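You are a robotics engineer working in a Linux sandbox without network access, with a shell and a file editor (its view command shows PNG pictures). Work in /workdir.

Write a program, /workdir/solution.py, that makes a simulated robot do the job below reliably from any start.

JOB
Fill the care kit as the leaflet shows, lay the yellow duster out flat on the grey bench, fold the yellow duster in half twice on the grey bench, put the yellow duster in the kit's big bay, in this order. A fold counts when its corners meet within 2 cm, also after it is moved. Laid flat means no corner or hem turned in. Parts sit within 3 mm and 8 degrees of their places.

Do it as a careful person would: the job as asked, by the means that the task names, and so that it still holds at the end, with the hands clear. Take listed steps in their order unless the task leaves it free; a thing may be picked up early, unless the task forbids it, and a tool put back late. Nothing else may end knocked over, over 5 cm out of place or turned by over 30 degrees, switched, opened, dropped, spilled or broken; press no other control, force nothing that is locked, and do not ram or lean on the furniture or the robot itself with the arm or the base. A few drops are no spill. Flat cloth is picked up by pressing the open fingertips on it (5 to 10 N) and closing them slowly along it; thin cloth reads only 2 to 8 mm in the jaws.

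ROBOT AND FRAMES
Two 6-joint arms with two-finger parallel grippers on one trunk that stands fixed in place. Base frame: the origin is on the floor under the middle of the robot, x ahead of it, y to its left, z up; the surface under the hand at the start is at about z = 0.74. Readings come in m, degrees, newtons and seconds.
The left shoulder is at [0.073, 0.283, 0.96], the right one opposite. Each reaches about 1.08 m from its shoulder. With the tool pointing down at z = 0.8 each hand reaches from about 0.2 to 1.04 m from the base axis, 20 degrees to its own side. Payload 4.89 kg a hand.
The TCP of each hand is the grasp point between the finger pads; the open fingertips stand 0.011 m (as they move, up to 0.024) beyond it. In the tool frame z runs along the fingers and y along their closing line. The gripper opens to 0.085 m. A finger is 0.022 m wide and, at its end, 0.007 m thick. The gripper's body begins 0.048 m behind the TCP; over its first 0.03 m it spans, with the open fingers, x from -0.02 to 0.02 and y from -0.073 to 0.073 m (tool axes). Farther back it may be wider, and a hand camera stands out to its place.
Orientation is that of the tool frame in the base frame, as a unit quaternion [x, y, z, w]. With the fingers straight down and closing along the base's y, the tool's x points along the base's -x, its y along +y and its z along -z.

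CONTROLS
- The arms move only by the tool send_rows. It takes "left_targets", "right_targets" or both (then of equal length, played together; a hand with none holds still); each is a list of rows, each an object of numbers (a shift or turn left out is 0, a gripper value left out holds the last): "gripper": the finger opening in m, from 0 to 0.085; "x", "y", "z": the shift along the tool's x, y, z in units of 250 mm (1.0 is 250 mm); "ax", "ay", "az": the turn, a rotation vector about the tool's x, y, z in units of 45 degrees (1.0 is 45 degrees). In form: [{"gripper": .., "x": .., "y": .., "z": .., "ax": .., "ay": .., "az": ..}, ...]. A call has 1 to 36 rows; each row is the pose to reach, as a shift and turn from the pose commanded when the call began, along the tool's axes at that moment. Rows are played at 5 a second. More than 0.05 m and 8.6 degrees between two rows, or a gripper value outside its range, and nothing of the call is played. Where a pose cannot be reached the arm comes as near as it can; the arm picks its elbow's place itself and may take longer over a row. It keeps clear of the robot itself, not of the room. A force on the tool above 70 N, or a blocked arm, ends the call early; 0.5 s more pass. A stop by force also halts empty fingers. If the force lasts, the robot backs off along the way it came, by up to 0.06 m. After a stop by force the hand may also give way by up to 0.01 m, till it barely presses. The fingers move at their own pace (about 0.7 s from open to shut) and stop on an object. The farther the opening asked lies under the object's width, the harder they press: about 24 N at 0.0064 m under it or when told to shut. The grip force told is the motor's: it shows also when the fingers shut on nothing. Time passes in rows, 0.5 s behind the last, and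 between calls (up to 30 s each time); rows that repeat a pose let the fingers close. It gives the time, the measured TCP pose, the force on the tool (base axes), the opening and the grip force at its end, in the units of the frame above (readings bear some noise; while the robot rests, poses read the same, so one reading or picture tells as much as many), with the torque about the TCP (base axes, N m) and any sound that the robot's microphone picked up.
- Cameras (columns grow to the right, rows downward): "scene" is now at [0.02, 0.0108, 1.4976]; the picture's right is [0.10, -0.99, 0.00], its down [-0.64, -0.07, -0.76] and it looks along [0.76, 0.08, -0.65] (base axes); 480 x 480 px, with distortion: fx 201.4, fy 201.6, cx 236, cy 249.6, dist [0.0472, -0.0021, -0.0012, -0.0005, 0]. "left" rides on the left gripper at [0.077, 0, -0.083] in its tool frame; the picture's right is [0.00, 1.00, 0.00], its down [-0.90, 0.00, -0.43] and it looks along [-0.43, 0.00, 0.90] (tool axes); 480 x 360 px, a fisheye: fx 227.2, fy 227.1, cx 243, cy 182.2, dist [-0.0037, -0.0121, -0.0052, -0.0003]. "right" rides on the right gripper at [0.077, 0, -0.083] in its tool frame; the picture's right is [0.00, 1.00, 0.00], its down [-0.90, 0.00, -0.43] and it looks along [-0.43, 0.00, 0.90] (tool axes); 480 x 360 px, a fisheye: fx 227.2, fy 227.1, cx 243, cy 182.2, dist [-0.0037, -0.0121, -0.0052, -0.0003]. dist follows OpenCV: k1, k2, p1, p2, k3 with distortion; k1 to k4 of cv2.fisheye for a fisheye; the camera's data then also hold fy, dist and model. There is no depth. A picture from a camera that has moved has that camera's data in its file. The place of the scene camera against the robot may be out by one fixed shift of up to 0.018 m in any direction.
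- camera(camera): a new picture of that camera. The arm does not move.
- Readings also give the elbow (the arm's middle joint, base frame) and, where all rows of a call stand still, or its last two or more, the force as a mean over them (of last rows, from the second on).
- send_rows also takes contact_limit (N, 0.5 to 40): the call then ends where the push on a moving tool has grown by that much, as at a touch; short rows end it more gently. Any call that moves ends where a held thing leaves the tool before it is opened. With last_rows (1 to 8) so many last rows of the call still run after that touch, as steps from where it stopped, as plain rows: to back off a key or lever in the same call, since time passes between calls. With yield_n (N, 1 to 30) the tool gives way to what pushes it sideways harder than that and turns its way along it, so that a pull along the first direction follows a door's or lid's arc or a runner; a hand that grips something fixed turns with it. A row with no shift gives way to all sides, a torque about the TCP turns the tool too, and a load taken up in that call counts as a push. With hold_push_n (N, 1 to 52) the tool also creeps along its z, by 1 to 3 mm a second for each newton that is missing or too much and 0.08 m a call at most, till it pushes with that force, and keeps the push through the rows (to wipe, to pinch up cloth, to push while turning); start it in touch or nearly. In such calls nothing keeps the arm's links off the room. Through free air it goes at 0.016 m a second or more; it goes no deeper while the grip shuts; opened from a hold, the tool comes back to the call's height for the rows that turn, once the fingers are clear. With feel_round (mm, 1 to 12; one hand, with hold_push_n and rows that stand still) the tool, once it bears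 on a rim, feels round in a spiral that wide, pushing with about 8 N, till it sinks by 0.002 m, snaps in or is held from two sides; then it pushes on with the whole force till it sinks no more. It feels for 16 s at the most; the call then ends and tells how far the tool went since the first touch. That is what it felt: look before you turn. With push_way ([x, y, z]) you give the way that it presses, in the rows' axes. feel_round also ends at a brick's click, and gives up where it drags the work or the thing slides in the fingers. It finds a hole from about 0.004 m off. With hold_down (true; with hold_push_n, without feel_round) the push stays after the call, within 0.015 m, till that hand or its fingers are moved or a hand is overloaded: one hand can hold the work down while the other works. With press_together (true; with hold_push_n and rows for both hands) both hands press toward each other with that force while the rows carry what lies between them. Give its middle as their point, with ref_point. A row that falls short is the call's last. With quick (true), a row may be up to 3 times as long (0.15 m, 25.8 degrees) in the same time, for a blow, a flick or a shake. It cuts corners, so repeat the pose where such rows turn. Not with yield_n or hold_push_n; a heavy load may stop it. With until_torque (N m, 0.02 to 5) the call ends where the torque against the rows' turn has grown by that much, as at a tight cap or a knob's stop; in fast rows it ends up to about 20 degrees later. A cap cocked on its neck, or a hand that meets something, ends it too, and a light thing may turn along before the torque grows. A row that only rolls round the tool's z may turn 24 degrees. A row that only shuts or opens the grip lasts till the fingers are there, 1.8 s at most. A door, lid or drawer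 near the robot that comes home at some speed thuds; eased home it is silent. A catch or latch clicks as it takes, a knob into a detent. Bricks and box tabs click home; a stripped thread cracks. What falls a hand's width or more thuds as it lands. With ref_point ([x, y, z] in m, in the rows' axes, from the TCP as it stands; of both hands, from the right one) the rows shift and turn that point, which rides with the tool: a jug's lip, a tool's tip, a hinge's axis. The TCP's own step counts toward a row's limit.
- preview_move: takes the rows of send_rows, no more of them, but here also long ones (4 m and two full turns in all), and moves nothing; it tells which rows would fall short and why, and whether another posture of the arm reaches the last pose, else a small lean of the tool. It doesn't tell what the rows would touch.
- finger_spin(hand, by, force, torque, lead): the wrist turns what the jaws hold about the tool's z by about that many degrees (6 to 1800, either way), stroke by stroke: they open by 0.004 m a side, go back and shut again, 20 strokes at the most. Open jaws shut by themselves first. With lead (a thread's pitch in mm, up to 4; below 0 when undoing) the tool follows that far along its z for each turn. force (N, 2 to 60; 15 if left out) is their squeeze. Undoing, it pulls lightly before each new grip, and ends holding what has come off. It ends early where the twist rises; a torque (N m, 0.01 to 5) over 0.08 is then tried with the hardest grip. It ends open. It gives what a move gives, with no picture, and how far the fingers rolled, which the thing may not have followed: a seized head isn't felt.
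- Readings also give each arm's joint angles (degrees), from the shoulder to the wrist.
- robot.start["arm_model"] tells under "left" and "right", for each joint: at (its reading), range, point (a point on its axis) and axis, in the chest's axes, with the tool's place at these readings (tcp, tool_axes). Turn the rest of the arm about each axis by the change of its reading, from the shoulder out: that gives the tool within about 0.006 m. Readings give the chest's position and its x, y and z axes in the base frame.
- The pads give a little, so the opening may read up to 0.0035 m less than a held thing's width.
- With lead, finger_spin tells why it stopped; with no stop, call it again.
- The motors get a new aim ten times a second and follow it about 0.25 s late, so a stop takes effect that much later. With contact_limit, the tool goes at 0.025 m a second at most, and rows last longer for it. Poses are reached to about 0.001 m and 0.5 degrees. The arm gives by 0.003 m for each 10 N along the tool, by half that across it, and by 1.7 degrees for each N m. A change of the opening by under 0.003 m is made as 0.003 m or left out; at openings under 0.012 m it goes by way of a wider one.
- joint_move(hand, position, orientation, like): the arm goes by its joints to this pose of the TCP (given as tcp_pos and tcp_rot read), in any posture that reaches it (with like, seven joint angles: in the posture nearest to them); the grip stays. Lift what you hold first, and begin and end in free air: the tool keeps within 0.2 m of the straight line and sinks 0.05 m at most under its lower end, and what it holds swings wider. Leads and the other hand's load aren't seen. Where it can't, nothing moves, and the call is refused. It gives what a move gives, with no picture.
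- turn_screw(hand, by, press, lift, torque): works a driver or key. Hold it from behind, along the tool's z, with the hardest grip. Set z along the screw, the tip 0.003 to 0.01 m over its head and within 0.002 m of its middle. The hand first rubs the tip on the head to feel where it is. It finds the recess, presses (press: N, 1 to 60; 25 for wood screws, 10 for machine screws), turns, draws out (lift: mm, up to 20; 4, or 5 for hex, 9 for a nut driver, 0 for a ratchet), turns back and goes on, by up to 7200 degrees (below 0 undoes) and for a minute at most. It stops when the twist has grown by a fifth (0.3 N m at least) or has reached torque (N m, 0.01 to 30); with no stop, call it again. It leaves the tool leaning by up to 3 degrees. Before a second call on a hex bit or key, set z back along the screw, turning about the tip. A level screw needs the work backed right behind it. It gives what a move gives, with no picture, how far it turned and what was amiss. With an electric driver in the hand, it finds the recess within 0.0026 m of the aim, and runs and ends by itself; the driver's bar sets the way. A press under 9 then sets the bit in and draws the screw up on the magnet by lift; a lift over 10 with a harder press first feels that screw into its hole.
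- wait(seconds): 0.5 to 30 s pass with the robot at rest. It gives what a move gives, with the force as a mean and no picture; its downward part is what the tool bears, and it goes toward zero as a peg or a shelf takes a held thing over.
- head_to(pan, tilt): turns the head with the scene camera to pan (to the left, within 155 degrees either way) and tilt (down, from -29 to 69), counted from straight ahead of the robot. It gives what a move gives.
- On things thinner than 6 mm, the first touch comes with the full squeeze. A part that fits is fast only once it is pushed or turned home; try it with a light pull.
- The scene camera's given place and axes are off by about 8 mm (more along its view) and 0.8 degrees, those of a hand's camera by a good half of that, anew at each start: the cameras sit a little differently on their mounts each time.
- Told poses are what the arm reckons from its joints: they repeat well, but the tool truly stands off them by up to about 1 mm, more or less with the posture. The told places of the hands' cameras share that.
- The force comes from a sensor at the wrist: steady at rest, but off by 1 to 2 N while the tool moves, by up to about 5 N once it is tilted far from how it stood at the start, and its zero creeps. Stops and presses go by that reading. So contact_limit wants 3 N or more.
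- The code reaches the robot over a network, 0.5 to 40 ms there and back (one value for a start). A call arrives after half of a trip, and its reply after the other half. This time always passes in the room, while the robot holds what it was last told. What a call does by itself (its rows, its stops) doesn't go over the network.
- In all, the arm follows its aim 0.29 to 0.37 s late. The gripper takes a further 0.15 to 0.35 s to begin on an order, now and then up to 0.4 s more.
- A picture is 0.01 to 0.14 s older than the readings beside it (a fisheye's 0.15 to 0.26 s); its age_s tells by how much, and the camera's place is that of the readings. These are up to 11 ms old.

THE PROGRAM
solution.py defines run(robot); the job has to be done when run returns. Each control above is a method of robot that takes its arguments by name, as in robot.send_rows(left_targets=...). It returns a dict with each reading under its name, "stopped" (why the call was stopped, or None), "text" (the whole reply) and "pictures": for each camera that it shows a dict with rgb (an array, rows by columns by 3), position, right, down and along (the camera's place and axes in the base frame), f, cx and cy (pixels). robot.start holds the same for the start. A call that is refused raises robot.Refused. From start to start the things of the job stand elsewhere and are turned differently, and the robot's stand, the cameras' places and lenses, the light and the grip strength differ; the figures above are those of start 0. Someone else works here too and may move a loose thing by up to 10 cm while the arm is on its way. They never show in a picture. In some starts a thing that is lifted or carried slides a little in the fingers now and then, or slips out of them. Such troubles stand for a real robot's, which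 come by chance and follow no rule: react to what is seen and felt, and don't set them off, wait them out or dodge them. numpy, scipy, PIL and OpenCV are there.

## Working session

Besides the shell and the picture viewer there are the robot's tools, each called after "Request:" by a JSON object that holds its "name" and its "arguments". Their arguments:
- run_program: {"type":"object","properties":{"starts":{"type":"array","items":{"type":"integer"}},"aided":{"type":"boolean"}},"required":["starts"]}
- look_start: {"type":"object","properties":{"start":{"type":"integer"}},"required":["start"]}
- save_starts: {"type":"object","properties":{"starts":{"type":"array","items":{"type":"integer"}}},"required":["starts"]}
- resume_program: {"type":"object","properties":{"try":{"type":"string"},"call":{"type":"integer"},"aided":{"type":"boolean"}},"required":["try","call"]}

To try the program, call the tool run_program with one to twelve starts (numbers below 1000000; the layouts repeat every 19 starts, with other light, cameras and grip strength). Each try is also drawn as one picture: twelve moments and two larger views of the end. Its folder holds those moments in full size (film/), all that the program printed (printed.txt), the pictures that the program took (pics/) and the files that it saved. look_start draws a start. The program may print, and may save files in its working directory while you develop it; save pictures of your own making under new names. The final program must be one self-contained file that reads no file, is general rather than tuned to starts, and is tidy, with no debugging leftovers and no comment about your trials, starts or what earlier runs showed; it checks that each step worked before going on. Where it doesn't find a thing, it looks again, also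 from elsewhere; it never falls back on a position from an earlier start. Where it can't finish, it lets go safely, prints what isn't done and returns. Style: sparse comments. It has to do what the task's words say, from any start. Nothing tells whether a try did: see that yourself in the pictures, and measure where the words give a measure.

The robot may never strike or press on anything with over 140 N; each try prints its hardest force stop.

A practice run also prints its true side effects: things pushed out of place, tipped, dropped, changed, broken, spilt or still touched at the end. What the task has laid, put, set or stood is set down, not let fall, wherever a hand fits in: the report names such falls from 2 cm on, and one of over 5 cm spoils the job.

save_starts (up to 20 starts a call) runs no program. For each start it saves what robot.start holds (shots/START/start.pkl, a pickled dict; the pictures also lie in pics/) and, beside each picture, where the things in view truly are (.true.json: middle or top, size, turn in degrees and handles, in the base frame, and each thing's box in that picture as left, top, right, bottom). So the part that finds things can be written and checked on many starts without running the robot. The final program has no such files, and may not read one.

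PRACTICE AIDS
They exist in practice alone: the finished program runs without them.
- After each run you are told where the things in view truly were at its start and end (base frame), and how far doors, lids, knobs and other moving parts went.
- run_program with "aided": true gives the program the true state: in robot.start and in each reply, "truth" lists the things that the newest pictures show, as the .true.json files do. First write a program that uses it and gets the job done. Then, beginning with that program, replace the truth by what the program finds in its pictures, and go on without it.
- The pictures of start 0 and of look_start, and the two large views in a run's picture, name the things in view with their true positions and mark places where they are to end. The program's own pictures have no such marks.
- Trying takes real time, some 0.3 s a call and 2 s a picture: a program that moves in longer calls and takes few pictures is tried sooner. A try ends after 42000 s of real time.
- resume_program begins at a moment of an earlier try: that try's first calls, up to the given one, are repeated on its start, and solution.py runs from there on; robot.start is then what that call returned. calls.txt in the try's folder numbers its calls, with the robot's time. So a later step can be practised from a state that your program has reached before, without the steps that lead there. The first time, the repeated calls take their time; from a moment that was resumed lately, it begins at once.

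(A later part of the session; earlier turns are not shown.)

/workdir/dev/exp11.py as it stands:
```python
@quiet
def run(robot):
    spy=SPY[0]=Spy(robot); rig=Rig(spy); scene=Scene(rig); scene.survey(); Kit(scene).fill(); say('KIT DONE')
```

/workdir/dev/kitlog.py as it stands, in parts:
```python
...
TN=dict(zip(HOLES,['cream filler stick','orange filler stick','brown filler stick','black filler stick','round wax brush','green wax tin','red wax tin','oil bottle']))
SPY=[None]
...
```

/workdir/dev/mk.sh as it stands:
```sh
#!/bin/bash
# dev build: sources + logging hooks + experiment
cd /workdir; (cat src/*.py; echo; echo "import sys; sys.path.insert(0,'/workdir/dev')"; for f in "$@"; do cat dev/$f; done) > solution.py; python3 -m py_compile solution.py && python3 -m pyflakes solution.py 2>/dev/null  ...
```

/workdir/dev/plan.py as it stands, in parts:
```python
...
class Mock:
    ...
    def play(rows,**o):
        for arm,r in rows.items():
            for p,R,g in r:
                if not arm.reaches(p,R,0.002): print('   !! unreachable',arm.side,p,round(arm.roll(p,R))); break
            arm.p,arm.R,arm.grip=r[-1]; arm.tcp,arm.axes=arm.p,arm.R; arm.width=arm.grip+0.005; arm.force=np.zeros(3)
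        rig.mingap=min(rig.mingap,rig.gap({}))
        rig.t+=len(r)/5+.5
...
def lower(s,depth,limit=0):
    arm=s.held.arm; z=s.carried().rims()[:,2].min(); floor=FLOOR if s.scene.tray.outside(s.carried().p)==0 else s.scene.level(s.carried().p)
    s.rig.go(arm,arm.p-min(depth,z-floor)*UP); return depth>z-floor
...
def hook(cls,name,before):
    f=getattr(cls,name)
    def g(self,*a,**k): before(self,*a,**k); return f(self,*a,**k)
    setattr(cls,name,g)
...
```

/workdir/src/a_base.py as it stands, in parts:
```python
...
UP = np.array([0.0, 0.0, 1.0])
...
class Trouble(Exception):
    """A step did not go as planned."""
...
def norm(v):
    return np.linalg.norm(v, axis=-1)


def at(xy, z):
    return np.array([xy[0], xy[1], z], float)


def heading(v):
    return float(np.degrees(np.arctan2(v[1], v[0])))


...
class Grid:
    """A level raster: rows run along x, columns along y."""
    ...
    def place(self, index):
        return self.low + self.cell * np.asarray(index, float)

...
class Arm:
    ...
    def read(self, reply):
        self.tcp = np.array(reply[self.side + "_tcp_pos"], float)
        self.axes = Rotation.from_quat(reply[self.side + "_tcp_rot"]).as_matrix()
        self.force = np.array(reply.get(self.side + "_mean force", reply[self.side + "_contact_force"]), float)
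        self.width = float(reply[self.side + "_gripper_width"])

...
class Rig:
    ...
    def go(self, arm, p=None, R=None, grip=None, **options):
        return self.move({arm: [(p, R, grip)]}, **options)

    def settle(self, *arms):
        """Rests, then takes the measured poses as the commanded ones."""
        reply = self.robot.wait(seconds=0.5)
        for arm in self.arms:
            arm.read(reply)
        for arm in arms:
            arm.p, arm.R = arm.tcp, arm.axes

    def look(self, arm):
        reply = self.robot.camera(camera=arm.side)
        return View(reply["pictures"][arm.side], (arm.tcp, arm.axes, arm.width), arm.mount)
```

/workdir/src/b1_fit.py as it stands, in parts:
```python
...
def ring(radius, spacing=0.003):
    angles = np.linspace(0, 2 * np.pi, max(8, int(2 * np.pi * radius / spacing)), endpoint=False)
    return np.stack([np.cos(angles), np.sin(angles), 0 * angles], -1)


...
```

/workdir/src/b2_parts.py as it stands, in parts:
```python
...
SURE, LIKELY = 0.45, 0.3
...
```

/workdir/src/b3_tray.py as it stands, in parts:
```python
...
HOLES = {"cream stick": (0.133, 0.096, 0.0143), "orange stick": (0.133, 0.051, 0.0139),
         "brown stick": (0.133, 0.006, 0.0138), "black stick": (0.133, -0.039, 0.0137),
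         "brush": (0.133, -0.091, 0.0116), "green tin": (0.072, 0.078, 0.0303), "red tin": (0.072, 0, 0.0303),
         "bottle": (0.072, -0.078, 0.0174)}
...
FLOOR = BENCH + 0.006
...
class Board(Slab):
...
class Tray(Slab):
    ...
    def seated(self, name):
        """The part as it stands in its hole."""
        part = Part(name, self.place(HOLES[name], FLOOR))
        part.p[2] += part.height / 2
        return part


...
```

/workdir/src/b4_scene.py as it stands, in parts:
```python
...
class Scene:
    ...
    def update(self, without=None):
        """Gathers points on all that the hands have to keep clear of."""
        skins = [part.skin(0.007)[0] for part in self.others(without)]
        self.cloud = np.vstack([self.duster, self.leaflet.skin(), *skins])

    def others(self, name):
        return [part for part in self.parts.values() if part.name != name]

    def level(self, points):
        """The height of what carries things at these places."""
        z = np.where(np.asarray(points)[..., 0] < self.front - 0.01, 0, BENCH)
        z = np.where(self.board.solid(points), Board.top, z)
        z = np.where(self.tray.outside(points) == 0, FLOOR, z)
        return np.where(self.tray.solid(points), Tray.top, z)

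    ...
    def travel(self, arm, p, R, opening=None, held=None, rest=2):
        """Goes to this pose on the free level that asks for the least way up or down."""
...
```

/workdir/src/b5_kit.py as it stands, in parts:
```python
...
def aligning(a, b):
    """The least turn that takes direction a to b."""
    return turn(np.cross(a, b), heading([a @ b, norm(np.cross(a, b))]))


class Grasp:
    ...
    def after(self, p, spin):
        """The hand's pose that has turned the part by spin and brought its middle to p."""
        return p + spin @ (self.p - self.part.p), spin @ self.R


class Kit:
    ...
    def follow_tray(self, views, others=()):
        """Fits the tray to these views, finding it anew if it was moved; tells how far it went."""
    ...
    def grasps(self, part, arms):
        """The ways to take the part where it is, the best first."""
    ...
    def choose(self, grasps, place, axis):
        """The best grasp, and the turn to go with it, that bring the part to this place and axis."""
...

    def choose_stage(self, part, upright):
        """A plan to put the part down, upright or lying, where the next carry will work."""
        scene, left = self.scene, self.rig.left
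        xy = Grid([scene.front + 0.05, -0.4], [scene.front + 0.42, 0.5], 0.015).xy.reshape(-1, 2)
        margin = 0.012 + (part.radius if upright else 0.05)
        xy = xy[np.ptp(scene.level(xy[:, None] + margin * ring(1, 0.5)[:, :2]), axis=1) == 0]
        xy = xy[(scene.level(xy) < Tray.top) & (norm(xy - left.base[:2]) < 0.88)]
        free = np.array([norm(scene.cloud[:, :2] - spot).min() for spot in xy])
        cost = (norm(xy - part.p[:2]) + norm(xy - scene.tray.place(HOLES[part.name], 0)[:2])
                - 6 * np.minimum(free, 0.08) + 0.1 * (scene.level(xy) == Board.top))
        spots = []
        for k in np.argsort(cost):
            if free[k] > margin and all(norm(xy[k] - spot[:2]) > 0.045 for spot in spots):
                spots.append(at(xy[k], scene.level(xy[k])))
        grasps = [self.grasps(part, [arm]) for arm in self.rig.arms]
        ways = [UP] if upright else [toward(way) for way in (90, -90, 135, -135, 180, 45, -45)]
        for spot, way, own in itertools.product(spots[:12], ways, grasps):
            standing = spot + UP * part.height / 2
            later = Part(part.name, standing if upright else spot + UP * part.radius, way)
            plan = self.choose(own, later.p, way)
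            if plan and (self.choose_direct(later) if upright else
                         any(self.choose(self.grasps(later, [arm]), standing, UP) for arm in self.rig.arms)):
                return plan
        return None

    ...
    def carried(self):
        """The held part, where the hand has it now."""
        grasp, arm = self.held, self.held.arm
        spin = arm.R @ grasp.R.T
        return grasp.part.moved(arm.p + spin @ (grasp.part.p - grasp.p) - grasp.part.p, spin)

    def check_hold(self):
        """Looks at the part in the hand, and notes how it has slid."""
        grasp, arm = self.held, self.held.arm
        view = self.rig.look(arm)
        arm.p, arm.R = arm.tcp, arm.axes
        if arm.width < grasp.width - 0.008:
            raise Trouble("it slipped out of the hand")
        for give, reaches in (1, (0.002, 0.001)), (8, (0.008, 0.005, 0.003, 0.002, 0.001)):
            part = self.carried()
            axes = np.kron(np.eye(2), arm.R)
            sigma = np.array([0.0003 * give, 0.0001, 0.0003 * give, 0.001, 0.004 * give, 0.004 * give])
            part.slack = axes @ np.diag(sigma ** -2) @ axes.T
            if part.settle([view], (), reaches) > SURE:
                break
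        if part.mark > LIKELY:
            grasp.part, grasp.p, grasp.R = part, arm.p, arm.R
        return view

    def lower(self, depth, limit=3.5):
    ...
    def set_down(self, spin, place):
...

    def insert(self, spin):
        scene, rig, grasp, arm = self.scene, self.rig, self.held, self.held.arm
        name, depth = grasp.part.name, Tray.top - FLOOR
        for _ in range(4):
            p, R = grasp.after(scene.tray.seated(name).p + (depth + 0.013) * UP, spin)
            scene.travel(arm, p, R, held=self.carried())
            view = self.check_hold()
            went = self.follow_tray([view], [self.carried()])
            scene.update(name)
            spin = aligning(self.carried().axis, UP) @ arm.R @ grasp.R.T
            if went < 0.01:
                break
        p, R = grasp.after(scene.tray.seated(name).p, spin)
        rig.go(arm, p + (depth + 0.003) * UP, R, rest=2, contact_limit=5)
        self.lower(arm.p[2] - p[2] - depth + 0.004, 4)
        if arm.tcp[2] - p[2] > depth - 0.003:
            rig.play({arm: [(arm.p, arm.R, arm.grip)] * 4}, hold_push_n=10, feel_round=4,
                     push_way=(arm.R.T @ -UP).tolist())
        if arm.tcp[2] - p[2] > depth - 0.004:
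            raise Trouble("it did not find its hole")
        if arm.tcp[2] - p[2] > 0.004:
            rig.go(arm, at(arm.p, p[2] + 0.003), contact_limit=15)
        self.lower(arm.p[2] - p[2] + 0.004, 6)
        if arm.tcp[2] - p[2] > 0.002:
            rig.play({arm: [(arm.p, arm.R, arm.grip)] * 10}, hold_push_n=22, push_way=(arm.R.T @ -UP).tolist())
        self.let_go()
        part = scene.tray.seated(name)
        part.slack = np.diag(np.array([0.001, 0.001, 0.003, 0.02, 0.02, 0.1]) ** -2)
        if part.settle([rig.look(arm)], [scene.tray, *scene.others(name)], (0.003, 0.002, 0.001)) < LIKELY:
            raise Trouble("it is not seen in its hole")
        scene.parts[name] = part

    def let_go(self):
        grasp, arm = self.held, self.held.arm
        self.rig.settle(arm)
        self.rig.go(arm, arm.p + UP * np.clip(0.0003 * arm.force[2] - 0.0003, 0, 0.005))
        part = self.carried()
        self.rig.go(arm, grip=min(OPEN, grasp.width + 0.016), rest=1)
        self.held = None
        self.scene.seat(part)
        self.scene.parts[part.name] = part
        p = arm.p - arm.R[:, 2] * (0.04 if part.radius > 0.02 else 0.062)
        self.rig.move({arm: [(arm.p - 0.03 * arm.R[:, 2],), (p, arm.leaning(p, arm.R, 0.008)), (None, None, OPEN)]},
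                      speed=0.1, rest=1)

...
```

View /workdir/dev/a.png

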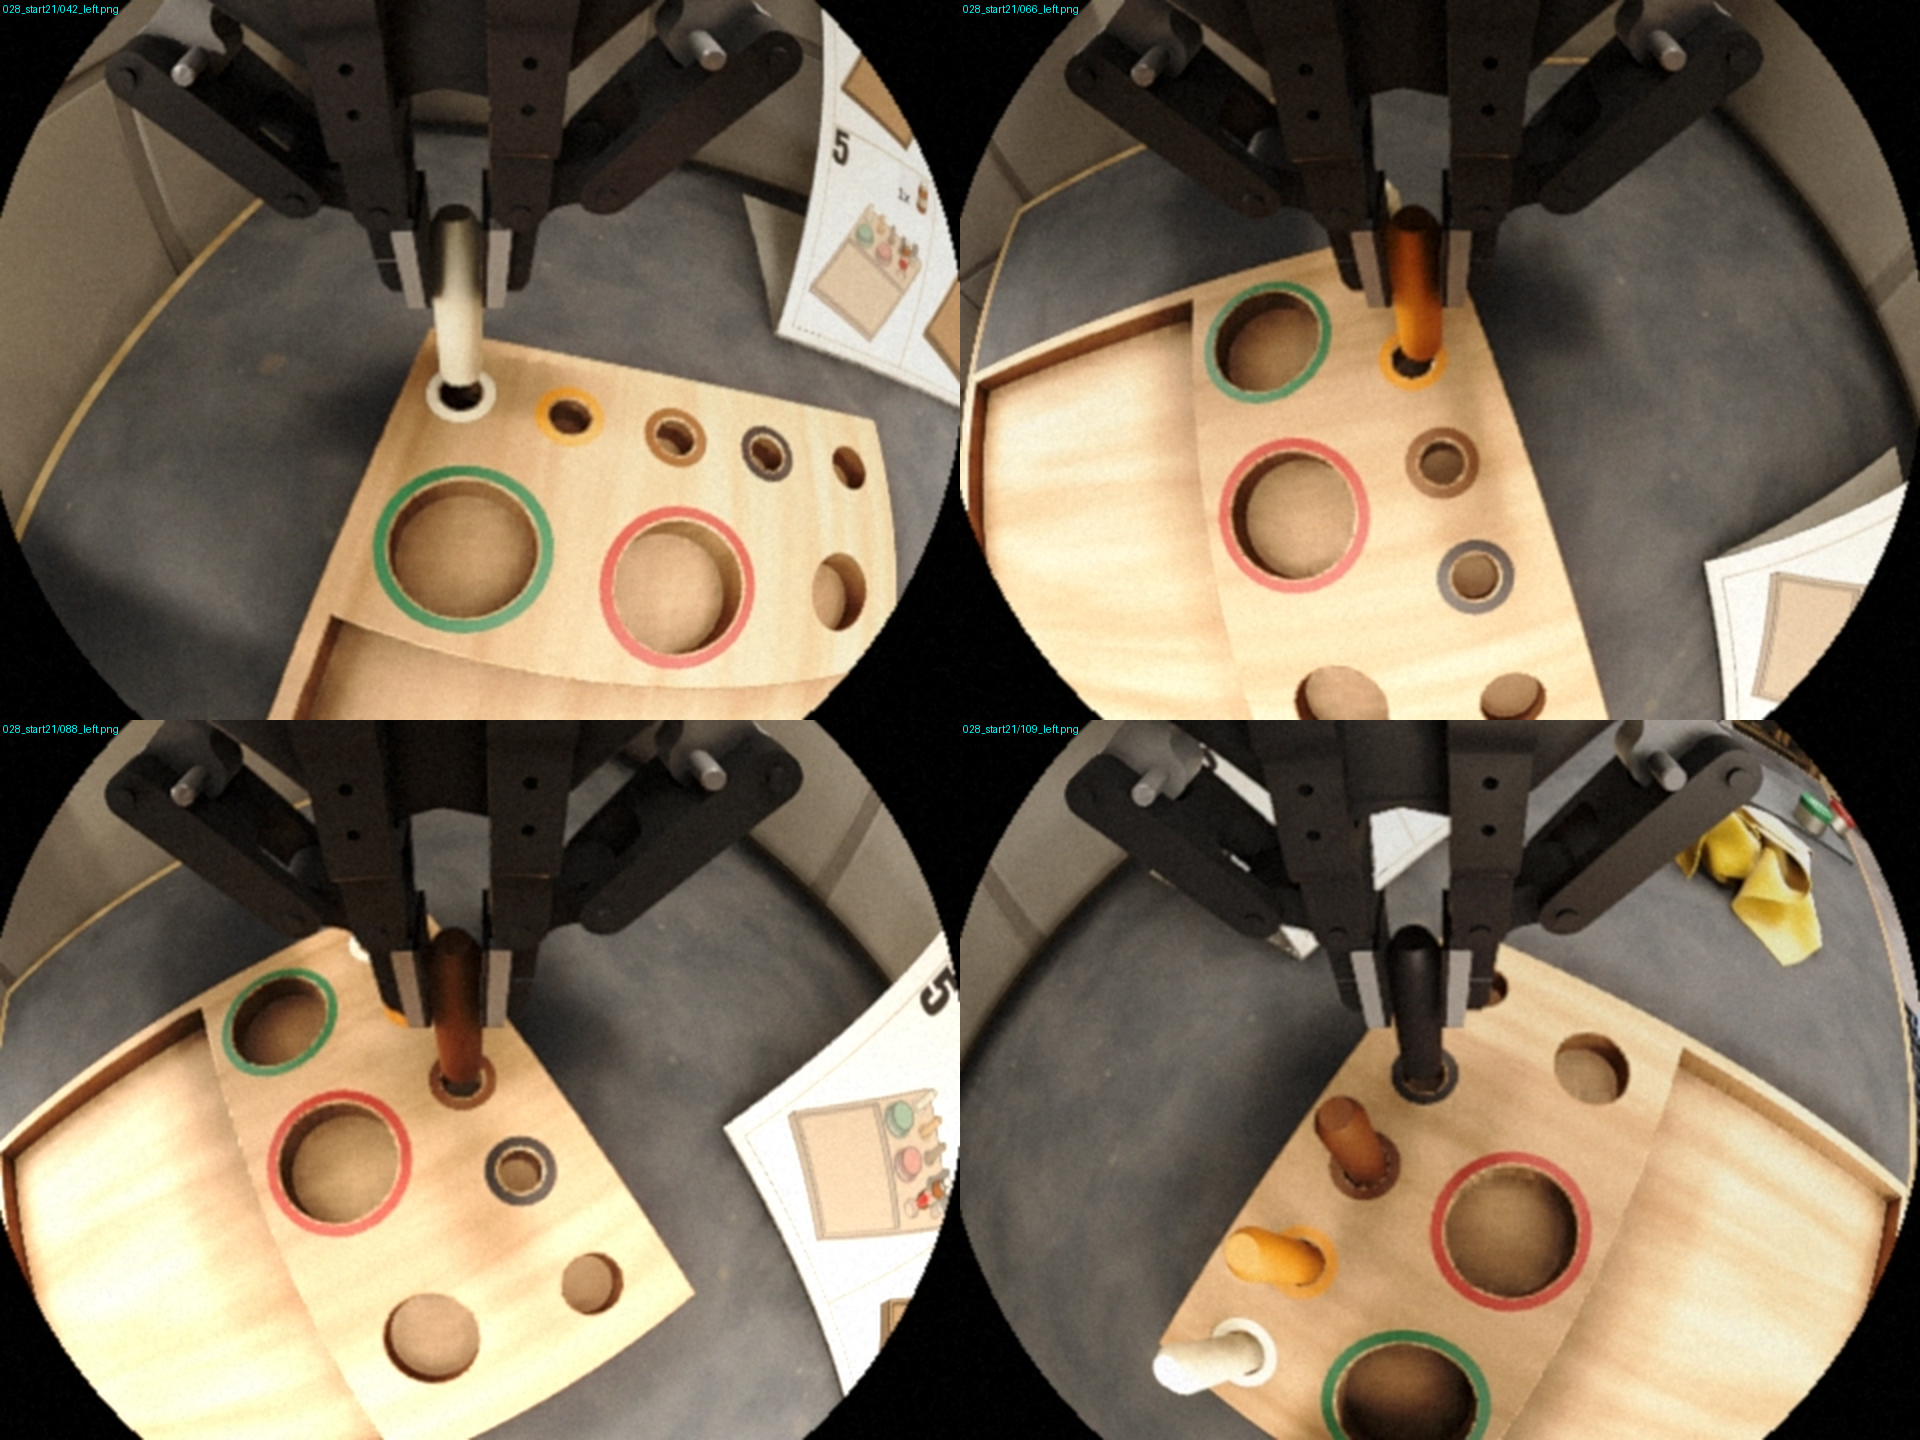

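```bash
cd /workdir && python3 - <<'E'
s=open('src/b5_kit.py').read()
old=s[s.index("    def choose_stage(self"):s.index("        grasps = [self.grasps(part, [arm]) for arm in self.rig.arms]")]
new='''    def free_spots(self, part, margin):
        """Level places with room for the part, within the left hand's reach; the handiest first."""
        scene = self.scene
        xy = Grid([scene.front + 0.05, -0.4], [scene.front + 0.42, 0.5], 0.015).xy.reshape(-1, 2)
        xy = xy[np.ptp(scene.level(xy[:, None] + margin * ring(1, 0.5)[:, :2]), axis=1) == 0]
        xy = xy[(scene.level(xy) < Tray.top) & (norm(xy - self.rig.left.base[:2]) < 0.88)]
        free = np.array([norm(scene.cloud[:, :2] - spot).min() for spot in xy])
        cost = (norm(xy - part.p[:2]) + norm(xy - scene.tray.place(HOLES[part.name], 0)[:2])
                - 6 * np.minimum(free, 0.08) + 0.1 * (scene.level(xy) == Board.top))
        spots = []
        for k in np.argsort(cost):
            if free[k] > margin and all(norm(xy[k] - spot[:2]) > 0.045 for spot in spots):
                spots.append(at(xy[k], scene.level(xy[k])))
        return spots[:12]

    def choose_stage(self, part, upright):
        """A plan to put the part down, upright or lying, where the next carry will work."""
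        spots = self.free_spots(part, 0.012 + (part.radius if upright else 0.05))
'''
s=s.replace(old,new).replace("itertools.product(spots[:12], ways, grasps)","itertools.product(spots, ways, grasps)")
old=s[s.index("        for give, reaches in (1,"):s.index("        return view\n")]
new=''''''
s=s.replace(old,new)
old=s[s.index("    def insert(self, spin):"):s.index("    def let_go(self):")]
new='''    def insert(self, spin):
        scene, grasp, arm = self.scene, self.held, self.held.arm
        name, depth = grasp.part.name, Tray.top - FLOOR
        for radius in 4, 6, 9, 9:
            scene.travel(arm, *grasp.after(scene.tray.seated(name).p + (depth + 0.016) * UP, spin), held=self.carried())
            went = self.follow_tray([self.check_hold()], [self.carried()])
            scene.update(name)
            spin = aligning(self.carried().axis, UP) @ arm.R @ grasp.R.T
            if went < 0.01 and self.enter(*grasp.after(scene.tray.seated(name).p + depth * UP, spin), radius):
                break
        else:
            print("%s: it does not find its hole" % name)
            return self.set_aside()
        self.let_go()
        part = scene.tray.seated(name)
        part.slack = np.diag(np.array([0.001, 0.001, 0.003, 0.02, 0.02, 0.1]) ** -2)
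        if part.settle([self.rig.look(arm)], [scene.tray, *scene.others(name)], (0.003, 0.002, 0.001)) < LIKELY:
            raise Trouble("it is not seen in its hole")
        scene.parts[name] = part

    def enter(self, p, R, radius):
        """Feels the part into the hole, on whose rim it stands at this pose, and pushes it to the floor."""
        rig, arm, depth = self.rig, self.held.arm, Tray.top - FLOOR
        downward = (R.T @ -UP).tolist()
        if rig.go(arm, p + 0.003 * UP, R, rest=2, contact_limit=4) or self.lower(0.011):
            rim = min(arm.tcp[2], p[2] + 0.012)
            rig.play({arm: [(arm.p, arm.R, arm.grip)] * 4}, hold_push_n=10, feel_round=radius, push_way=downward)
            if arm.tcp[2] > max(rim, p[2]) - 0.005:
                rig.go(arm, at(arm.p, max(rim, p[2]) + 0.012))
                return False
        self.lower(max(arm.p[2] - p[2] + depth, 0) + 0.005, 7)
        if arm.tcp[2] - p[2] + depth > 0.002:
            rig.play({arm: [(arm.p, arm.R, arm.grip)] * 10}, hold_push_n=20, push_way=downward)
        return True

    def set_aside(self):
        grasp = self.held
        for spot in self.free_spots(self.carried(), 0.012 + grasp.part.radius):
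            plan = self.choose([grasp], spot + UP * grasp.part.height / 2, UP)
            if plan:
                return self.set_down(*plan[1:])
        raise Trouble("there is no room to set it aside")

'''
s=s.replace(old,new)
open('src/b5_kit.py','w').write(s)
s=open('dev/kitlog.py').read()
s=s.replace("""'hold mark""","""'hold mark""")
s+='''
def rec(s,view):
    t=SPY[0].T.get(TN[s.held.part.name]); a=s.held.arm; c=s.carried()
    REC.append(dict(n=SPY[0].n,name=c.name,p=c.p,axis=c.axis,true=t,pic=view,tcp=a.p,R=a.R,tray=(s.scene.tray.p,heading(s.scene.tray.R[:,0]))))
    pickle.dump([{**r,'pic':(r['pic'].rgb,r['pic'].p,r['pic'].R,r['pic'].focal,r['pic'].middle,r['pic'].k,r['pic'].hand)} for r in REC],open('holds.pkl','wb'))
REC=[]
hook(Kit,'check_hold',after=rec)
'''
open('dev/kitlog.py','w').write(s)
E
grep -n "def check_hold" -A10 src/b5_kit.py; cd dev; python3 plan.py 16 | tail -3; cd ..; dev/mk.sh kitlog.py exp11.py
```

```text
251:    def check_hold(self):
252-        """Looks at the part in the hand, and notes how it has slid."""
253-        grasp, arm = self.held, self.held.arm
254-        view = self.rig.look(arm)
255-        arm.p, arm.R = arm.tcp, arm.axes
256-        if arm.width < grasp.width - 0.008:
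257-            raise Trouble("it slipped out of the hand")
258-        return view
259-
260-    def lower(self, depth, limit=3.5):
261-        """Goes down until the part bears on something; tells whether it does."""
  bottle r y0 l0 o58 w32 -> SET [0.68 0.06 0.78] y30 l0
  bottle l y0 l0 o58 w32 -> IN y0 l0
  sim 270 cpu 4 mingap 0.095
```

Request:
{"name": "run_program", "arguments": {"starts": [19,20,21,25,26,29,31,32,34,35,36,37], "aided": true}}

```text
start 19: the program ran to its end; ended at 589 s after 282 calls; force stops 0; side effects: none; picture: runs/029_start19/film.png
truly, at the start (base frame, m): green wax tin middle [0.777, -0.27, 0.766], turned -60.0 degrees; red wax tin middle [0.543, -0.267, 0.763], turned 161.0 degrees; oil bottle middle [0.93, -0.247, 0.757], turned -87.0 degrees; cream filler stick middle [0.602, -0.271, 0.783], turned -89.0 degrees; orange filler stick middle [0.621, -0.216, 0.783], turned -89.0 degrees; brown filler stick middle [0.704, -0.144, 0.783], turned -89.0 degrees; black filler stick middle [0.696, -0.206, 0.783], turned -89.0 degrees; round wax brush middle [0.75, -0.182, 0.788], turned -178.0 degrees; yellow duster middle [0.71, 0.117, 0.761], its own corners [[0.76, 0.178, 0.741], [0.799, 0.079, 0.741], [0.659, 0.146, 0.762], [0.68, 0.21, 0.741]], 20% lying open; grey bench top [0.845, 0.11, 0.74], turned -90.0 degrees; kit's big bay top [0.644, 0.435, 0.746], turned -90.0 degrees; polish parts board middle [0.706, -0.206, 0.744], turned -89.0 degrees; care kit tray middle [0.705, 0.435, 0.751], turned -90.0 degrees
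truly, at the end (base frame, m): green wax tin middle [0.777, -0.27, 0.766], turned -60.0 degrees; red wax tin middle [0.543, -0.267, 0.763], turned 161.0 degrees; oil bottle middle [0.93, -0.247, 0.757], turned -87.0 degrees; cream filler stick middle [0.839, 0.531, 0.781], turned -74.0 degrees; orange filler stick middle [0.621, -0.216, 0.783], turned -89.0 degrees; brown filler stick middle [0.704, -0.144, 0.783], turned -89.0 degrees; black filler stick middle [0.696, -0.206, 0.783], turned -89.0 degrees; round wax brush middle [0.75, -0.182, 0.788], turned -178.0 degrees; yellow duster middle [0.71, 0.117, 0.761], its own corners [[0.76, 0.178, 0.741], [0.799, 0.079, 0.741], [0.659, 0.146, 0.762], [0.68, 0.21, 0.741]], 20% lying open; grey bench top [0.845, 0.11, 0.74], turned -90.0 degrees; kit's big bay top [0.644, 0.435, 0.746], turned -90.0 degrees; polish parts board middle [0.706, -0.206, 0.744], turned -89.0 degrees; care kit tray middle [0.705, 0.435, 0.751], turned -90.0 degrees

start 20: the program ran to its end; ended at 640 s after 327 calls; force stops 0; side effects: none; picture: runs/029_start20/film.png
truly, at the start (base frame, m): green wax tin middle [0.846, -0.156, 0.766], turned 48.0 degrees; red wax tin middle [0.563, -0.156, 0.766], turned -125.0 degrees; oil bottle middle [0.92, -0.259, 0.757], turned 89.0 degrees; cream filler stick middle [0.599, -0.278, 0.783], turned -89.0 degrees; orange filler stick middle [0.618, -0.224, 0.783], turned -89.0 degrees; brown filler stick middle [0.703, -0.153, 0.783], turned -89.0 degrees; black filler stick middle [0.693, -0.215, 0.783], turned -89.0 degrees; round wax brush middle [0.736, -0.254, 0.788], turned 76.0 degrees; yellow duster middle [0.665, 0.077, 0.761], its own corners [[0.732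, 0.108, 0.748], [0.743, 0.009, 0.746], [0.628, 0.101, 0.792], [0.671, 0.191, 0.741]], 21% lying open; grey bench top [0.845, 0.11, 0.74], turned -90.0 degrees; kit's big bay top [0.644, 0.435, 0.746], turned -90.0 degrees; polish parts board middle [0.703, -0.215, 0.744], turned -89.0 degrees; care kit tray middle [0.705, 0.435, 0.751], turned -90.0 degrees
truly, at the end (base frame, m): green wax tin middle [0.777, 0.513, 0.764], turned 93.0 degrees; red wax tin middle [0.777, 0.435, 0.764], turned -125.0 degrees; oil bottle middle [0.777, 0.357, 0.788], turned 47.0 degrees; cream filler stick middle [0.838, 0.532, 0.781], turned -104.0 degrees; orange filler stick middle [0.838, 0.487, 0.781], turned -14.0 degrees; brown filler stick middle [0.838, 0.441, 0.781], turned -44.0 degrees; black filler stick middle [0.838, 0.396, 0.781], turned 15.0 degrees; round wax brush middle [0.838, 0.344, 0.786], turned 136.0 degrees; yellow duster middle [0.665, 0.077, 0.761], its own corners [[0.732, 0.108, 0.748], [0.743, 0.009, 0.746], [0.628, 0.101, 0.792], [0.671, 0.191, 0.741]], 21% lying open; grey bench top [0.845, 0.11, 0.74], turned -90.0 degrees; kit's big bay top [0.644, 0.435, 0.746], turned -90.0 degrees; polish parts board middle [0.703, -0.215, 0.744], turned -89.0 degrees; care kit tray middle [0.705, 0.435, 0.751], turned -90.0 degrees; care kit leaflet middle [1.059, 0.161, 0.873], turned -91.0 degrees

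start 21: the program ran to its end; ended at 398 s after 177 calls; force stops 0; side effects: none; picture: runs/029_start21/film.png
truly, at the start (base frame, m): green wax tin middle [0.511, -0.24, 0.766], turned 22.0 degrees; red wax tin middle [0.444, -0.337, 0.764], turned 176.0 degrees; oil bottle middle [0.732, -0.236, 0.79], turned -5.0 degrees; cream filler stick middle [0.514, -0.383, 0.783], turned -76.0 degrees; orange filler stick middle [0.52, -0.326, 0.783], turned -76.0 degrees; brown filler stick middle [0.586, -0.238, 0.783], turned -76.0 degrees; black filler stick middle [0.591, -0.3, 0.783], turned -76.0 degrees; round wax brush middle [0.699, -0.319, 0.788], turned 16.0 degrees; yellow duster middle [0.604, -0.014, 0.762], its own corners [[0.658, 0.052, 0.741], [0.701, -0.037, 0.741], [0.585, 0.015, 0.797], [0.57, 0.09, 0.741]], 20% lying open; grey bench top [0.745, 0.01, 0.74], turned -90.0 degrees; kit's big bay top [0.544, 0.335, 0.746], turned -90.0 degrees; care kit tray middle [0.605, 0.335, 0.751], turned -90.0 degrees; polish parts board middle [0.601, -0.298, 0.744], turned -76.0 degrees; care kit leaflet middle [0.915, 0.045, 0.873], turned -95.0 degrees
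truly, at the end (base frame, m): green wax tin middle [0.511, -0.24, 0.766], turned 22.0 degrees; red wax tin middle [0.444, -0.337, 0.763], turned 176.0 degrees; oil bottle middle [0.732, -0.236, 0.79], turned -5.0 degrees; cream filler stick middle [0.737, 0.43, 0.781], turned 28.0 degrees; orange filler stick middle [0.736, 0.385, 0.781], turned -17.0 degrees; brown filler stick middle [0.736, 0.339, 0.781], turned -40.0 degrees; black filler stick middle [0.736, 0.295, 0.781], turned -136.0 degrees; round wax brush middle [0.742, 0.258, 0.794], turned 49.0 degrees; yellow duster middle [0.604, -0.014, 0.762], its own corners [[0.658, 0.052, 0.741], [0.701, -0.037, 0.741], [0.585, 0.015, 0.797], [0.57, 0.09, 0.741]], 20% lying open; grey bench top [0.745, 0.01, 0.74], turned -90.0 degrees; kit's big bay top [0.542, 0.334, 0.746], turned -90.0 degrees; polish parts board middle [0.601, -0.298, 0.744], turned -76.0 degrees; care kit tray middle [0.603, 0.334, 0.751], turned -90.0 degrees

start 25: the program ran to its end; ended at 647 s after 303 calls; force stops 0; side effects: none; picture: runs/029_start25/film.png
truly, at the start (base frame, m): green wax tin middle [0.892, -0.367, 0.763], turned -48.0 degrees; red wax tin middle [0.668, -0.29, 0.766], turned -83.0 degrees; oil bottle middle [0.802, -0.335, 0.79], turned -70.0 degrees; cream filler stick middle [0.617, -0.42, 0.783], turned -97.0 degrees; orange filler stick middle [0.643, -0.369, 0.783], turned -97.0 degrees; brown filler stick middle [0.736, -0.309, 0.783], turned -97.0 degrees; black filler stick middle [0.719, -0.37, 0.783], turned -97.0 degrees; round wax brush middle [0.81, -0.434, 0.788], turned -83.0 degrees; yellow duster middle [0.729, -0.073, 0.761], its own corners [[0.77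, -0.007, 0.741], [0.832, -0.083, 0.743], [0.684, -0.052, 0.79], [0.663, 0.025, 0.741]], 21% lying open; grey bench top [0.895, -0.04, 0.74], turned -90.0 degrees; kit's big bay top [0.694, 0.285, 0.746], turned -90.0 degrees; polish parts board middle [0.728, -0.371, 0.744], turned -97.0 degrees; care kit tray middle [0.755, 0.285, 0.751], turned -90.0 degrees
truly, at the end (base frame, m): green wax tin middle [0.892, -0.367, 0.763], turned -48.0 degrees; red wax tin middle [0.668, -0.29, 0.766], turned -83.0 degrees; oil bottle middle [0.802, -0.335, 0.79], turned -70.0 degrees; cream filler stick middle [0.617, -0.42, 0.783], turned -97.0 degrees; orange filler stick middle [0.643, -0.369, 0.783], turned -97.0 degrees; brown filler stick middle [0.736, -0.309, 0.783], turned -97.0 degrees; black filler stick middle [0.719, -0.37, 0.783], turned -97.0 degrees; round wax brush middle [0.81, -0.434, 0.788], turned -83.0 degrees; yellow duster middle [0.729, -0.073, 0.761], its own corners [[0.77, -0.007, 0.741], [0.832, -0.083, 0.743], [0.684, -0.052, 0.79], [0.663, 0.025, 0.741]], 21% lying open; grey bench top [0.895, -0.04, 0.74], turned -90.0 degrees; kit's big bay top [0.694, 0.285, 0.746], turned -90.0 degrees; care kit tray middle [0.755, 0.285, 0.751], turned -90.0 degrees

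start 26: the program ran to its end; ended at 608 s after 297 calls; force stops 0; side effects: none; picture: runs/029_start26/film.png
truly, at the start (base frame, m): green wax tin middle [0.569, -0.404, 0.766], turned 20.0 degrees; red wax tin middle [0.388, -0.284, 0.766], turned -99.0 degrees; oil bottle middle [0.499, -0.431, 0.79], turned 47.0 degrees; cream filler stick middle [0.414, -0.422, 0.783], turned -88.0 degrees; orange filler stick middle [0.432, -0.368, 0.783], turned -88.0 degrees; brown filler stick middle [0.515, -0.295, 0.783], turned -88.0 degrees; black filler stick middle [0.507, -0.357, 0.783], turned -88.0 degrees; round wax brush middle [0.703, -0.298, 0.78], turned 75.0 degrees; yellow duster middle [0.47, -0.079, 0.758], its own corners [[0.526, -0.046, 0.741], [0.581, -0.102, 0.741], [0.399, -0.061, 0.741], [0.449, 0.02, 0.741]], 23% lying open; grey bench top [0.695, -0.04, 0.74], turned -90.0 degrees; kit's big bay top [0.494, 0.285, 0.746], turned -90.0 degrees; polish parts board middle [0.517, -0.357, 0.744], turned -88.0 degrees; care kit tray middle [0.555, 0.285, 0.751], turned -90.0 degrees; care kit leaflet middle [0.85, 0.002, 0.873], turned -88.0 degrees
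truly, at the end (base frame, m): green wax tin middle [0.623, 0.365, 0.764], turned 144.0 degrees; red wax tin middle [0.388, -0.284, 0.766], turned -99.0 degrees; oil bottle middle [0.499, -0.431, 0.79], turned 47.0 degrees; cream filler stick middle [0.685, 0.382, 0.781], turned 23.0 degrees; orange filler stick middle [0.685, 0.337, 0.781], turned -13.0 degrees; brown filler stick middle [0.685, 0.292, 0.781], turned -73.0 degrees; black filler stick middle [0.685, 0.247, 0.781], turned -88.0 degrees; round wax brush middle [0.685, 0.195, 0.786], turned 45.0 degrees; yellow duster middle [0.47, -0.079, 0.758], its own corners [[0.526, -0.046, 0.741], [0.581, -0.102, 0.741], [0.399, -0.061, 0.741], [0.449, 0.02, 0.741]], 23% lying open; grey bench top [0.695, -0.04, 0.74], turned -90.0 degrees; kit's big bay top [0.49, 0.286, 0.746], turned -90.0 degrees; care kit tray middle [0.551, 0.286, 0.751], turned -90.0 degrees; polish parts board middle [0.517, -0.357, 0.744], turned -88.0 degrees

start 29: the program ran to its end; ended at 822 s after 399 calls; force stops 0; side effects: none; picture: runs/029_start29/film.png
truly, at the start (base frame, m): green wax tin middle [0.633, -0.327, 0.766], turned 154.0 degrees; red wax tin middle [0.395, -0.347, 0.763], turned 18.0 degrees; oil bottle middle [0.602, -0.246, 0.79], turned -179.0 degrees; cream filler stick middle [0.457, -0.381, 0.783], turned -86.0 degrees; orange filler stick middle [0.473, -0.325, 0.783], turned -86.0 degrees; brown filler stick middle [0.552, -0.249, 0.783], turned -86.0 degrees; black filler stick middle [0.547, -0.312, 0.783], turned -86.0 degrees; round wax brush middle [0.745, -0.252, 0.753], turned -85.0 degrees; yellow duster middle [0.538, -0.035, 0.762], its own corners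 [[0.598, 0.028, 0.741], [0.641, -0.07, 0.745], [0.504, -0.014, 0.798], [0.517, 0.04, 0.744]], 21% lying open; grey bench top [0.695, 0.01, 0.74], turned -90.0 degrees; kit's big bay top [0.494, 0.335, 0.746], turned -90.0 degrees; care kit tray middle [0.555, 0.335, 0.751], turned -90.0 degrees; care kit leaflet middle [0.852, 0.115, 0.873], turned -94.0 degrees; polish parts board middle [0.557, -0.311, 0.744], turned -86.0 degrees
truly, at the end (base frame, m): green wax tin middle [0.633, -0.327, 0.766], turned 154.0 degrees; red wax tin middle [0.395, -0.347, 0.763], turned 18.0 degrees; oil bottle middle [0.602, -0.246, 0.79], turned -179.0 degrees; cream filler stick middle [0.69, 0.429, 0.781], turned -102.0 degrees; orange filler stick middle [0.689, 0.384, 0.781], turned -12.0 degrees; brown filler stick middle [0.688, 0.34, 0.781], turned -23.0 degrees; black filler stick middle [0.687, 0.295, 0.781], turned -28.0 degrees; round wax brush middle [0.676, 0.139, 0.753], turned 1.0 degrees; yellow duster middle [0.538, -0.035, 0.762], its own corners [[0.598, 0.028, 0.741], [0.641, -0.07, 0.745], [0.504, -0.014, 0.798], [0.517, 0.04, 0.744]], 21% lying open; grey bench top [0.695, 0.01, 0.74], turned -90.0 degrees; kit's big bay top [0.494, 0.336, 0.746], turned -91.0 degrees; care kit tray middle [0.555, 0.335, 0.751], turned -91.0 degrees; care kit leaflet middle [0.852, 0.115, 0.873], turned -94.0 degrees

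start 31: the program ran to its end; ended at 479 s after 251 calls; force stops 0; side effects: none; picture: runs/029_start31/film.png
truly, at the start (base frame, m): green wax tin middle [0.908, -0.16, 0.766], turned 33.0 degrees; red wax tin middle [0.697, -0.173, 0.766], turned 14.0 degrees; oil bottle middle [0.554, -0.174, 0.757], turned -93.0 degrees; cream filler stick middle [0.66, -0.286, 0.783], turned -92.0 degrees; orange filler stick middle [0.682, -0.233, 0.783], turned -92.0 degrees; brown filler stick middle [0.77, -0.166, 0.783], turned -92.0 degrees; black filler stick middle [0.758, -0.228, 0.783], turned -92.0 degrees; round wax brush middle [0.82, -0.233, 0.788], turned -114.0 degrees; yellow duster middle [0.669, 0.15, 0.76], its own corners [[0.712, 0.197, 0.741], [0.767, 0.139, 0.741], [0.623, 0.169, 0.782], [0.61, 0.225, 0.741]], 20% lying open; grey bench top [0.895, 0.11, 0.74], turned -90.0 degrees; kit's big bay top [0.694, 0.435, 0.746], turned -90.0 degrees; polish parts board middle [0.768, -0.228, 0.744], turned -92.0 degrees; care kit tray middle [0.755, 0.435, 0.751], turned -90.0 degrees
truly, at the end (base frame, m): green wax tin middle [0.827, 0.511, 0.764], turned 78.0 degrees; red wax tin middle [0.827, 0.433, 0.764], turned 14.0 degrees; oil bottle middle [0.826, 0.355, 0.788], turned 96.0 degrees; cream filler stick middle [0.888, 0.529, 0.781], turned -93.0 degrees; orange filler stick middle [0.887, 0.484, 0.781], turned -63.0 degrees; brown filler stick middle [0.887, 0.439, 0.781], turned -14.0 degrees; black filler stick middle [0.887, 0.393, 0.781], turned -33.0 degrees; round wax brush middle [0.887, 0.342, 0.786], turned -54.0 degrees; yellow duster middle [0.669, 0.15, 0.76], its own corners [[0.712, 0.197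, 0.741], [0.767, 0.139, 0.741], [0.623, 0.169, 0.782], [0.61, 0.225, 0.741]], 20% lying open; grey bench top [0.895, 0.11, 0.74], turned -90.0 degrees; kit's big bay top [0.693, 0.434, 0.746], turned -90.0 degrees; care kit tray middle [0.754, 0.434, 0.751], turned -90.0 degrees; care kit leaflet middle [1.073, 0.176, 0.873], turned -89.0 degrees

start 32: the program ran to its end; ended at 423 s after 181 calls; force stops 0; side effects: none; picture: runs/029_start32/film.png
truly, at the start (base frame, m): green wax tin middle [0.822, -0.387, 0.764], turned -54.0 degrees; red wax tin middle [0.494, -0.331, 0.762], turned -44.0 degrees; oil bottle middle [0.753, -0.297, 0.79], turned -44.0 degrees; cream filler stick middle [0.558, -0.368, 0.783], turned -92.0 degrees; orange filler stick middle [0.581, -0.314, 0.783], turned -92.0 degrees; brown filler stick middle [0.668, -0.248, 0.783], turned -92.0 degrees; black filler stick middle [0.656, -0.309, 0.783], turned -92.0 degrees; round wax brush middle [0.706, -0.23, 0.788], turned -180.0 degrees; yellow duster middle [0.633, 0.066, 0.764], its own corners [[0.704, 0.089, 0.741], [0.706, -0.005, 0.745], [0.587, 0.086, 0.793], [0.652, 0.161, 0.741]], 19% lying open; grey bench top [0.795, 0.01, 0.74], turned -90.0 degrees; kit's big bay top [0.594, 0.335, 0.746], turned -90.0 degrees; polish parts board middle [0.666, -0.31, 0.744], turned -92.0 degrees; care kit tray middle [0.655, 0.335, 0.751], turned -90.0 degrees
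truly, at the end (base frame, m): green wax tin middle [0.822, -0.387, 0.764], turned -54.0 degrees; red wax tin middle [0.494, -0.331, 0.762], turned -44.0 degrees; oil bottle middle [0.753, -0.297, 0.79], turned -44.0 degrees; cream filler stick middle [0.558, -0.368, 0.783], turned -92.0 degrees; orange filler stick middle [0.581, -0.314, 0.783], turned -92.0 degrees; brown filler stick middle [0.668, -0.248, 0.783], turned -92.0 degrees; black filler stick middle [0.656, -0.309, 0.783], turned -92.0 degrees; round wax brush middle [0.706, -0.23, 0.788], turned -180.0 degrees; yellow duster middle [0.633, 0.066, 0.764], its own corners [[0.704, 0.089, 0.741], [0.706, -0.005, 0.745], [0.587, 0.086, 0.793], [0.652, 0.161, 0.741]], 19% lying open; grey bench top [0.795, 0.01, 0.74], turned -90.0 degrees; kit's big bay top [0.594, 0.335, 0.746], turned -90.0 degrees; polish parts board middle [0.666, -0.31, 0.744], turned -92.0 degrees

start 34: the program ran to its end; ended at 614 s after 331 calls; force stops 0; side effects: none; picture: runs/029_start34/film.png
truly, at the start (base frame, m): green wax tin middle [0.665, -0.286, 0.766], turned 21.0 degrees; red wax tin middle [0.477, -0.132, 0.766], turned -179.0 degrees; oil bottle middle [0.82, -0.216, 0.757], turned 90.0 degrees; cream filler stick middle [0.5, -0.277, 0.783], turned -90.0 degrees; orange filler stick middle [0.52, -0.223, 0.783], turned -90.0 degrees; brown filler stick middle [0.605, -0.153, 0.783], turned -90.0 degrees; black filler stick middle [0.595, -0.215, 0.783], turned -90.0 degrees; round wax brush middle [0.745, -0.151, 0.788], turned -141.0 degrees; yellow duster middle [0.579, 0.161, 0.761], its own corners [[0.636, 0.185, 0.741], [0.66, 0.102, 0.741], [0.574, 0.181, 0.803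], [0.603, 0.251, 0.741]], 20% lying open; grey bench top [0.745, 0.11, 0.74], turned -90.0 degrees; kit's big bay top [0.544, 0.435, 0.746], turned -90.0 degrees; care kit tray middle [0.605, 0.435, 0.751], turned -90.0 degrees; polish parts board middle [0.605, -0.215, 0.744], turned -90.0 degrees
truly, at the end (base frame, m): green wax tin middle [0.678, 0.513, 0.764], turned 71.0 degrees; red wax tin middle [0.677, 0.435, 0.764], turned -171.0 degrees; oil bottle middle [0.676, 0.357, 0.788], turned 171.0 degrees; cream filler stick middle [0.738, 0.53, 0.781], turned -103.0 degrees; orange filler stick middle [0.738, 0.486, 0.781], turned -9.0 degrees; brown filler stick middle [0.738, 0.441, 0.781], turned -30.0 degrees; black filler stick middle [0.738, 0.396, 0.781], turned -30.0 degrees; round wax brush middle [0.738, 0.344, 0.786], turned -96.0 degrees; yellow duster middle [0.579, 0.161, 0.761], its own corners [[0.636, 0.185, 0.741], [0.66, 0.102, 0.741], [0.574, 0.181, 0.803], [0.603, 0.251, 0.741]], 20% lying open; grey bench top [0.745, 0.11, 0.74], turned -90.0 degrees; kit's big bay top [0.544, 0.435, 0.746], turned -90.0 degrees; care kit tray middle [0.605, 0.435, 0.751], turned -90.0 degrees; care kit leaflet middle [0.932, 0.093, 0.873], turned -82.0 degrees

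start 35: the program ran to its end; ended at 377 s after 183 calls; force stops 0; side effects: none; picture: runs/029_start35/film.png
truly, at the start (base frame, m): green wax tin middle [0.596, -0.483, 0.766], turned -116.0 degrees; red wax tin middle [0.458, -0.332, 0.766], turned 123.0 degrees; oil bottle middle [0.714, -0.4, 0.79], turned 72.0 degrees; cream filler stick middle [0.484, -0.467, 0.783], turned -94.0 degrees; orange filler stick middle [0.508, -0.415, 0.783], turned -94.0 degrees; brown filler stick middle [0.598, -0.351, 0.783], turned -94.0 degrees; black filler stick middle [0.583, -0.412, 0.783], turned -94.0 degrees; round wax brush middle [0.789, -0.343, 0.753], turned -94.0 degrees; yellow duster middle [0.611, -0.104, 0.762], its own corners [[0.687, -0.066, 0.741], [0.695, -0.168, 0.749], [0.573, -0.056, 0.77], [0.602, -0.027, 0.741]], 19% lying open; grey bench top [0.745, -0.09, 0.74], turned -90.0 degrees; kit's big bay top [0.544, 0.235, 0.746], turned -90.0 degrees; polish parts board middle [0.593, -0.413, 0.744], turned -94.0 degrees; care kit tray middle [0.605, 0.235, 0.751], turned -90.0 degrees; care kit leaflet middle [0.926, -0.045, 0.873], turned -87.0 degrees
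truly, at the end (base frame, m): green wax tin middle [0.596, -0.483, 0.766], turned -116.0 degrees; red wax tin middle [0.458, -0.332, 0.766], turned 123.0 degrees; oil bottle middle [0.714, -0.4, 0.79], turned 72.0 degrees; cream filler stick middle [0.738, 0.331, 0.781], turned 11.0 degrees; orange filler stick middle [0.508, -0.415, 0.783], turned -94.0 degrees; brown filler stick middle [0.598, -0.351, 0.783], turned -94.0 degrees; black filler stick middle [0.583, -0.412, 0.783], turned -94.0 degrees; round wax brush middle [0.789, -0.343, 0.753], turned -94.0 degrees; yellow duster middle [0.611, -0.104, 0.762], its own corners [[0.687, -0.066, 0.741], [0.695, -0.168, 0.749], [0.573, -0.056, 0.77], [0.602, -0.027, 0.741]], 19% lying open; grey bench top [0.745, -0.09, 0.74], turned -90.0 degrees; kit's big bay top [0.544, 0.235, 0.746], turned -90.0 degrees; care kit leaflet middle [0.926, -0.045, 0.873], turned -87.0 degrees; care kit tray middle [0.605, 0.235, 0.751], turned -90.0 degrees
truly, parts that move: top tool cabinet drawer slides from 0 (shut) to 375 (open) mm: 0 at the start, 0 to 0 on the way, 0 at the end

start 36: the program ran to its end; ended at 564 s after 275 calls; force stops 0; side effects: none; picture: runs/029_start36/film.png
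truly, at the start (base frame, m): green wax tin middle [0.798, -0.484, 0.766], turned 16.0 degrees; red wax tin middle [0.581, -0.349, 0.766], turned -93.0 degrees; oil bottle middle [0.785, -0.404, 0.79], turned 163.0 degrees; cream filler stick middle [0.57, -0.473, 0.783], turned -93.0 degrees; orange filler stick middle [0.592, -0.42, 0.783], turned -93.0 degrees; brown filler stick middle [0.68, -0.354, 0.783], turned -93.0 degrees; black filler stick middle [0.668, -0.415, 0.783], turned -93.0 degrees; round wax brush middle [0.76, -0.346, 0.788], turned 74.0 degrees; yellow duster middle [0.687, -0.069, 0.76], its own corners [[0.755, -0.032, 0.754], [0.763, -0.142, 0.741], [0.655, -0.023, 0.784], [0.698, 0.043, 0.741]], 21% lying open; grey bench top [0.845, -0.09, 0.74], turned -90.0 degrees; kit's big bay top [0.644, 0.235, 0.746], turned -90.0 degrees; polish parts board middle [0.678, -0.416, 0.744], turned -93.0 degrees; care kit tray middle [0.705, 0.235, 0.751], turned -90.0 degrees; care kit leaflet middle [1.0, -0.133, 0.873], turned -82.0 degrees
truly, at the end (base frame, m): green wax tin middle [0.798, -0.484, 0.766], turned 16.0 degrees; red wax tin middle [0.581, -0.349, 0.766], turned -93.0 degrees; oil bottle middle [0.785, -0.404, 0.79], turned 163.0 degrees; cream filler stick middle [0.57, -0.473, 0.783], turned -93.0 degrees; orange filler stick middle [0.592, -0.42, 0.783], turned -93.0 degrees; brown filler stick middle [0.68, -0.354, 0.783], turned -93.0 degrees; black filler stick middle [0.668, -0.415, 0.783], turned -93.0 degrees; round wax brush middle [0.76, -0.346, 0.788], turned 74.0 degrees; yellow duster middle [0.687, -0.069, 0.76], its own corners [[0.755, -0.032, 0.754], [0.763, -0.142, 0.741], [0.655, -0.023, 0.784], [0.698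, 0.043, 0.741]], 21% lying open; grey bench top [0.845, -0.09, 0.74], turned -90.0 degrees; kit's big bay top [0.644, 0.235, 0.746], turned -90.0 degrees; care kit tray middle [0.705, 0.235, 0.751], turned -90.0 degrees; care kit leaflet middle [1.0, -0.133, 0.873], turned -82.0 degrees

start 37: the program ran to its end; ended at 359 s after 189 calls; force stops 0; side effects: none; picture: runs/029_start37/film.png
truly, at the start (base frame, m): green wax tin middle [0.832, -0.272, 0.766], turned -69.0 degrees; red wax tin middle [0.556, -0.19, 0.765], turned -10.0 degrees; oil bottle middle [0.794, -0.188, 0.79], turned 20.0 degrees; cream filler stick middle [0.61, -0.274, 0.783], turned -89.0 degrees; orange filler stick middle [0.629, -0.22, 0.783], turned -89.0 degrees; brown filler stick middle [0.712, -0.148, 0.783], turned -89.0 degrees; black filler stick middle [0.703, -0.21, 0.783], turned -89.0 degrees; round wax brush middle [0.877, -0.176, 0.78], turned 78.0 degrees; yellow duster middle [0.685, 0.13, 0.759], its own corners [[0.742, 0.178, 0.741], [0.783, 0.082, 0.744], [0.675, 0.172, 0.785], [0.612, 0.211, 0.745]], 22% lying open; grey bench top [0.845, 0.11, 0.74], turned -90.0 degrees; kit's big bay top [0.644, 0.435, 0.746], turned -90.0 degrees; care kit tray middle [0.705, 0.435, 0.751], turned -90.0 degrees; polish parts board middle [0.713, -0.21, 0.744], turned -89.0 degrees
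truly, at the end (base frame, m): green wax tin middle [0.832, -0.272, 0.766], turned -69.0 degrees; red wax tin middle [0.556, -0.19, 0.765], turned -10.0 degrees; oil bottle middle [0.794, -0.188, 0.79], turned 20.0 degrees; cream filler stick middle [0.897, 0.503, 0.775], turned 84.0 degrees; orange filler stick middle [0.629, -0.22, 0.783], turned -89.0 degrees; brown filler stick middle [0.712, -0.148, 0.783], turned -89.0 degrees; black filler stick middle [0.703, -0.21, 0.783], turned -89.0 degrees; round wax brush middle [0.877, -0.176, 0.78], turned 78.0 degrees; yellow duster middle [0.685, 0.13, 0.759], its own corners [[0.742, 0.178, 0.741], [0.783, 0.082, 0.744], [0.675, 0.172, 0.785], [0.612, 0.211, 0.745]], 22% lying open; grey bench top [0.845, 0.11, 0.74], turned -90.0 degrees; kit's big bay top [0.644, 0.435, 0.746], turned -90.0 degrees; care kit tray middle [0.705, 0.435, 0.751], turned -90.0 degrees; care kit leaflet middle [1.037, 0.095, 0.873], turned -86.0 degrees
```

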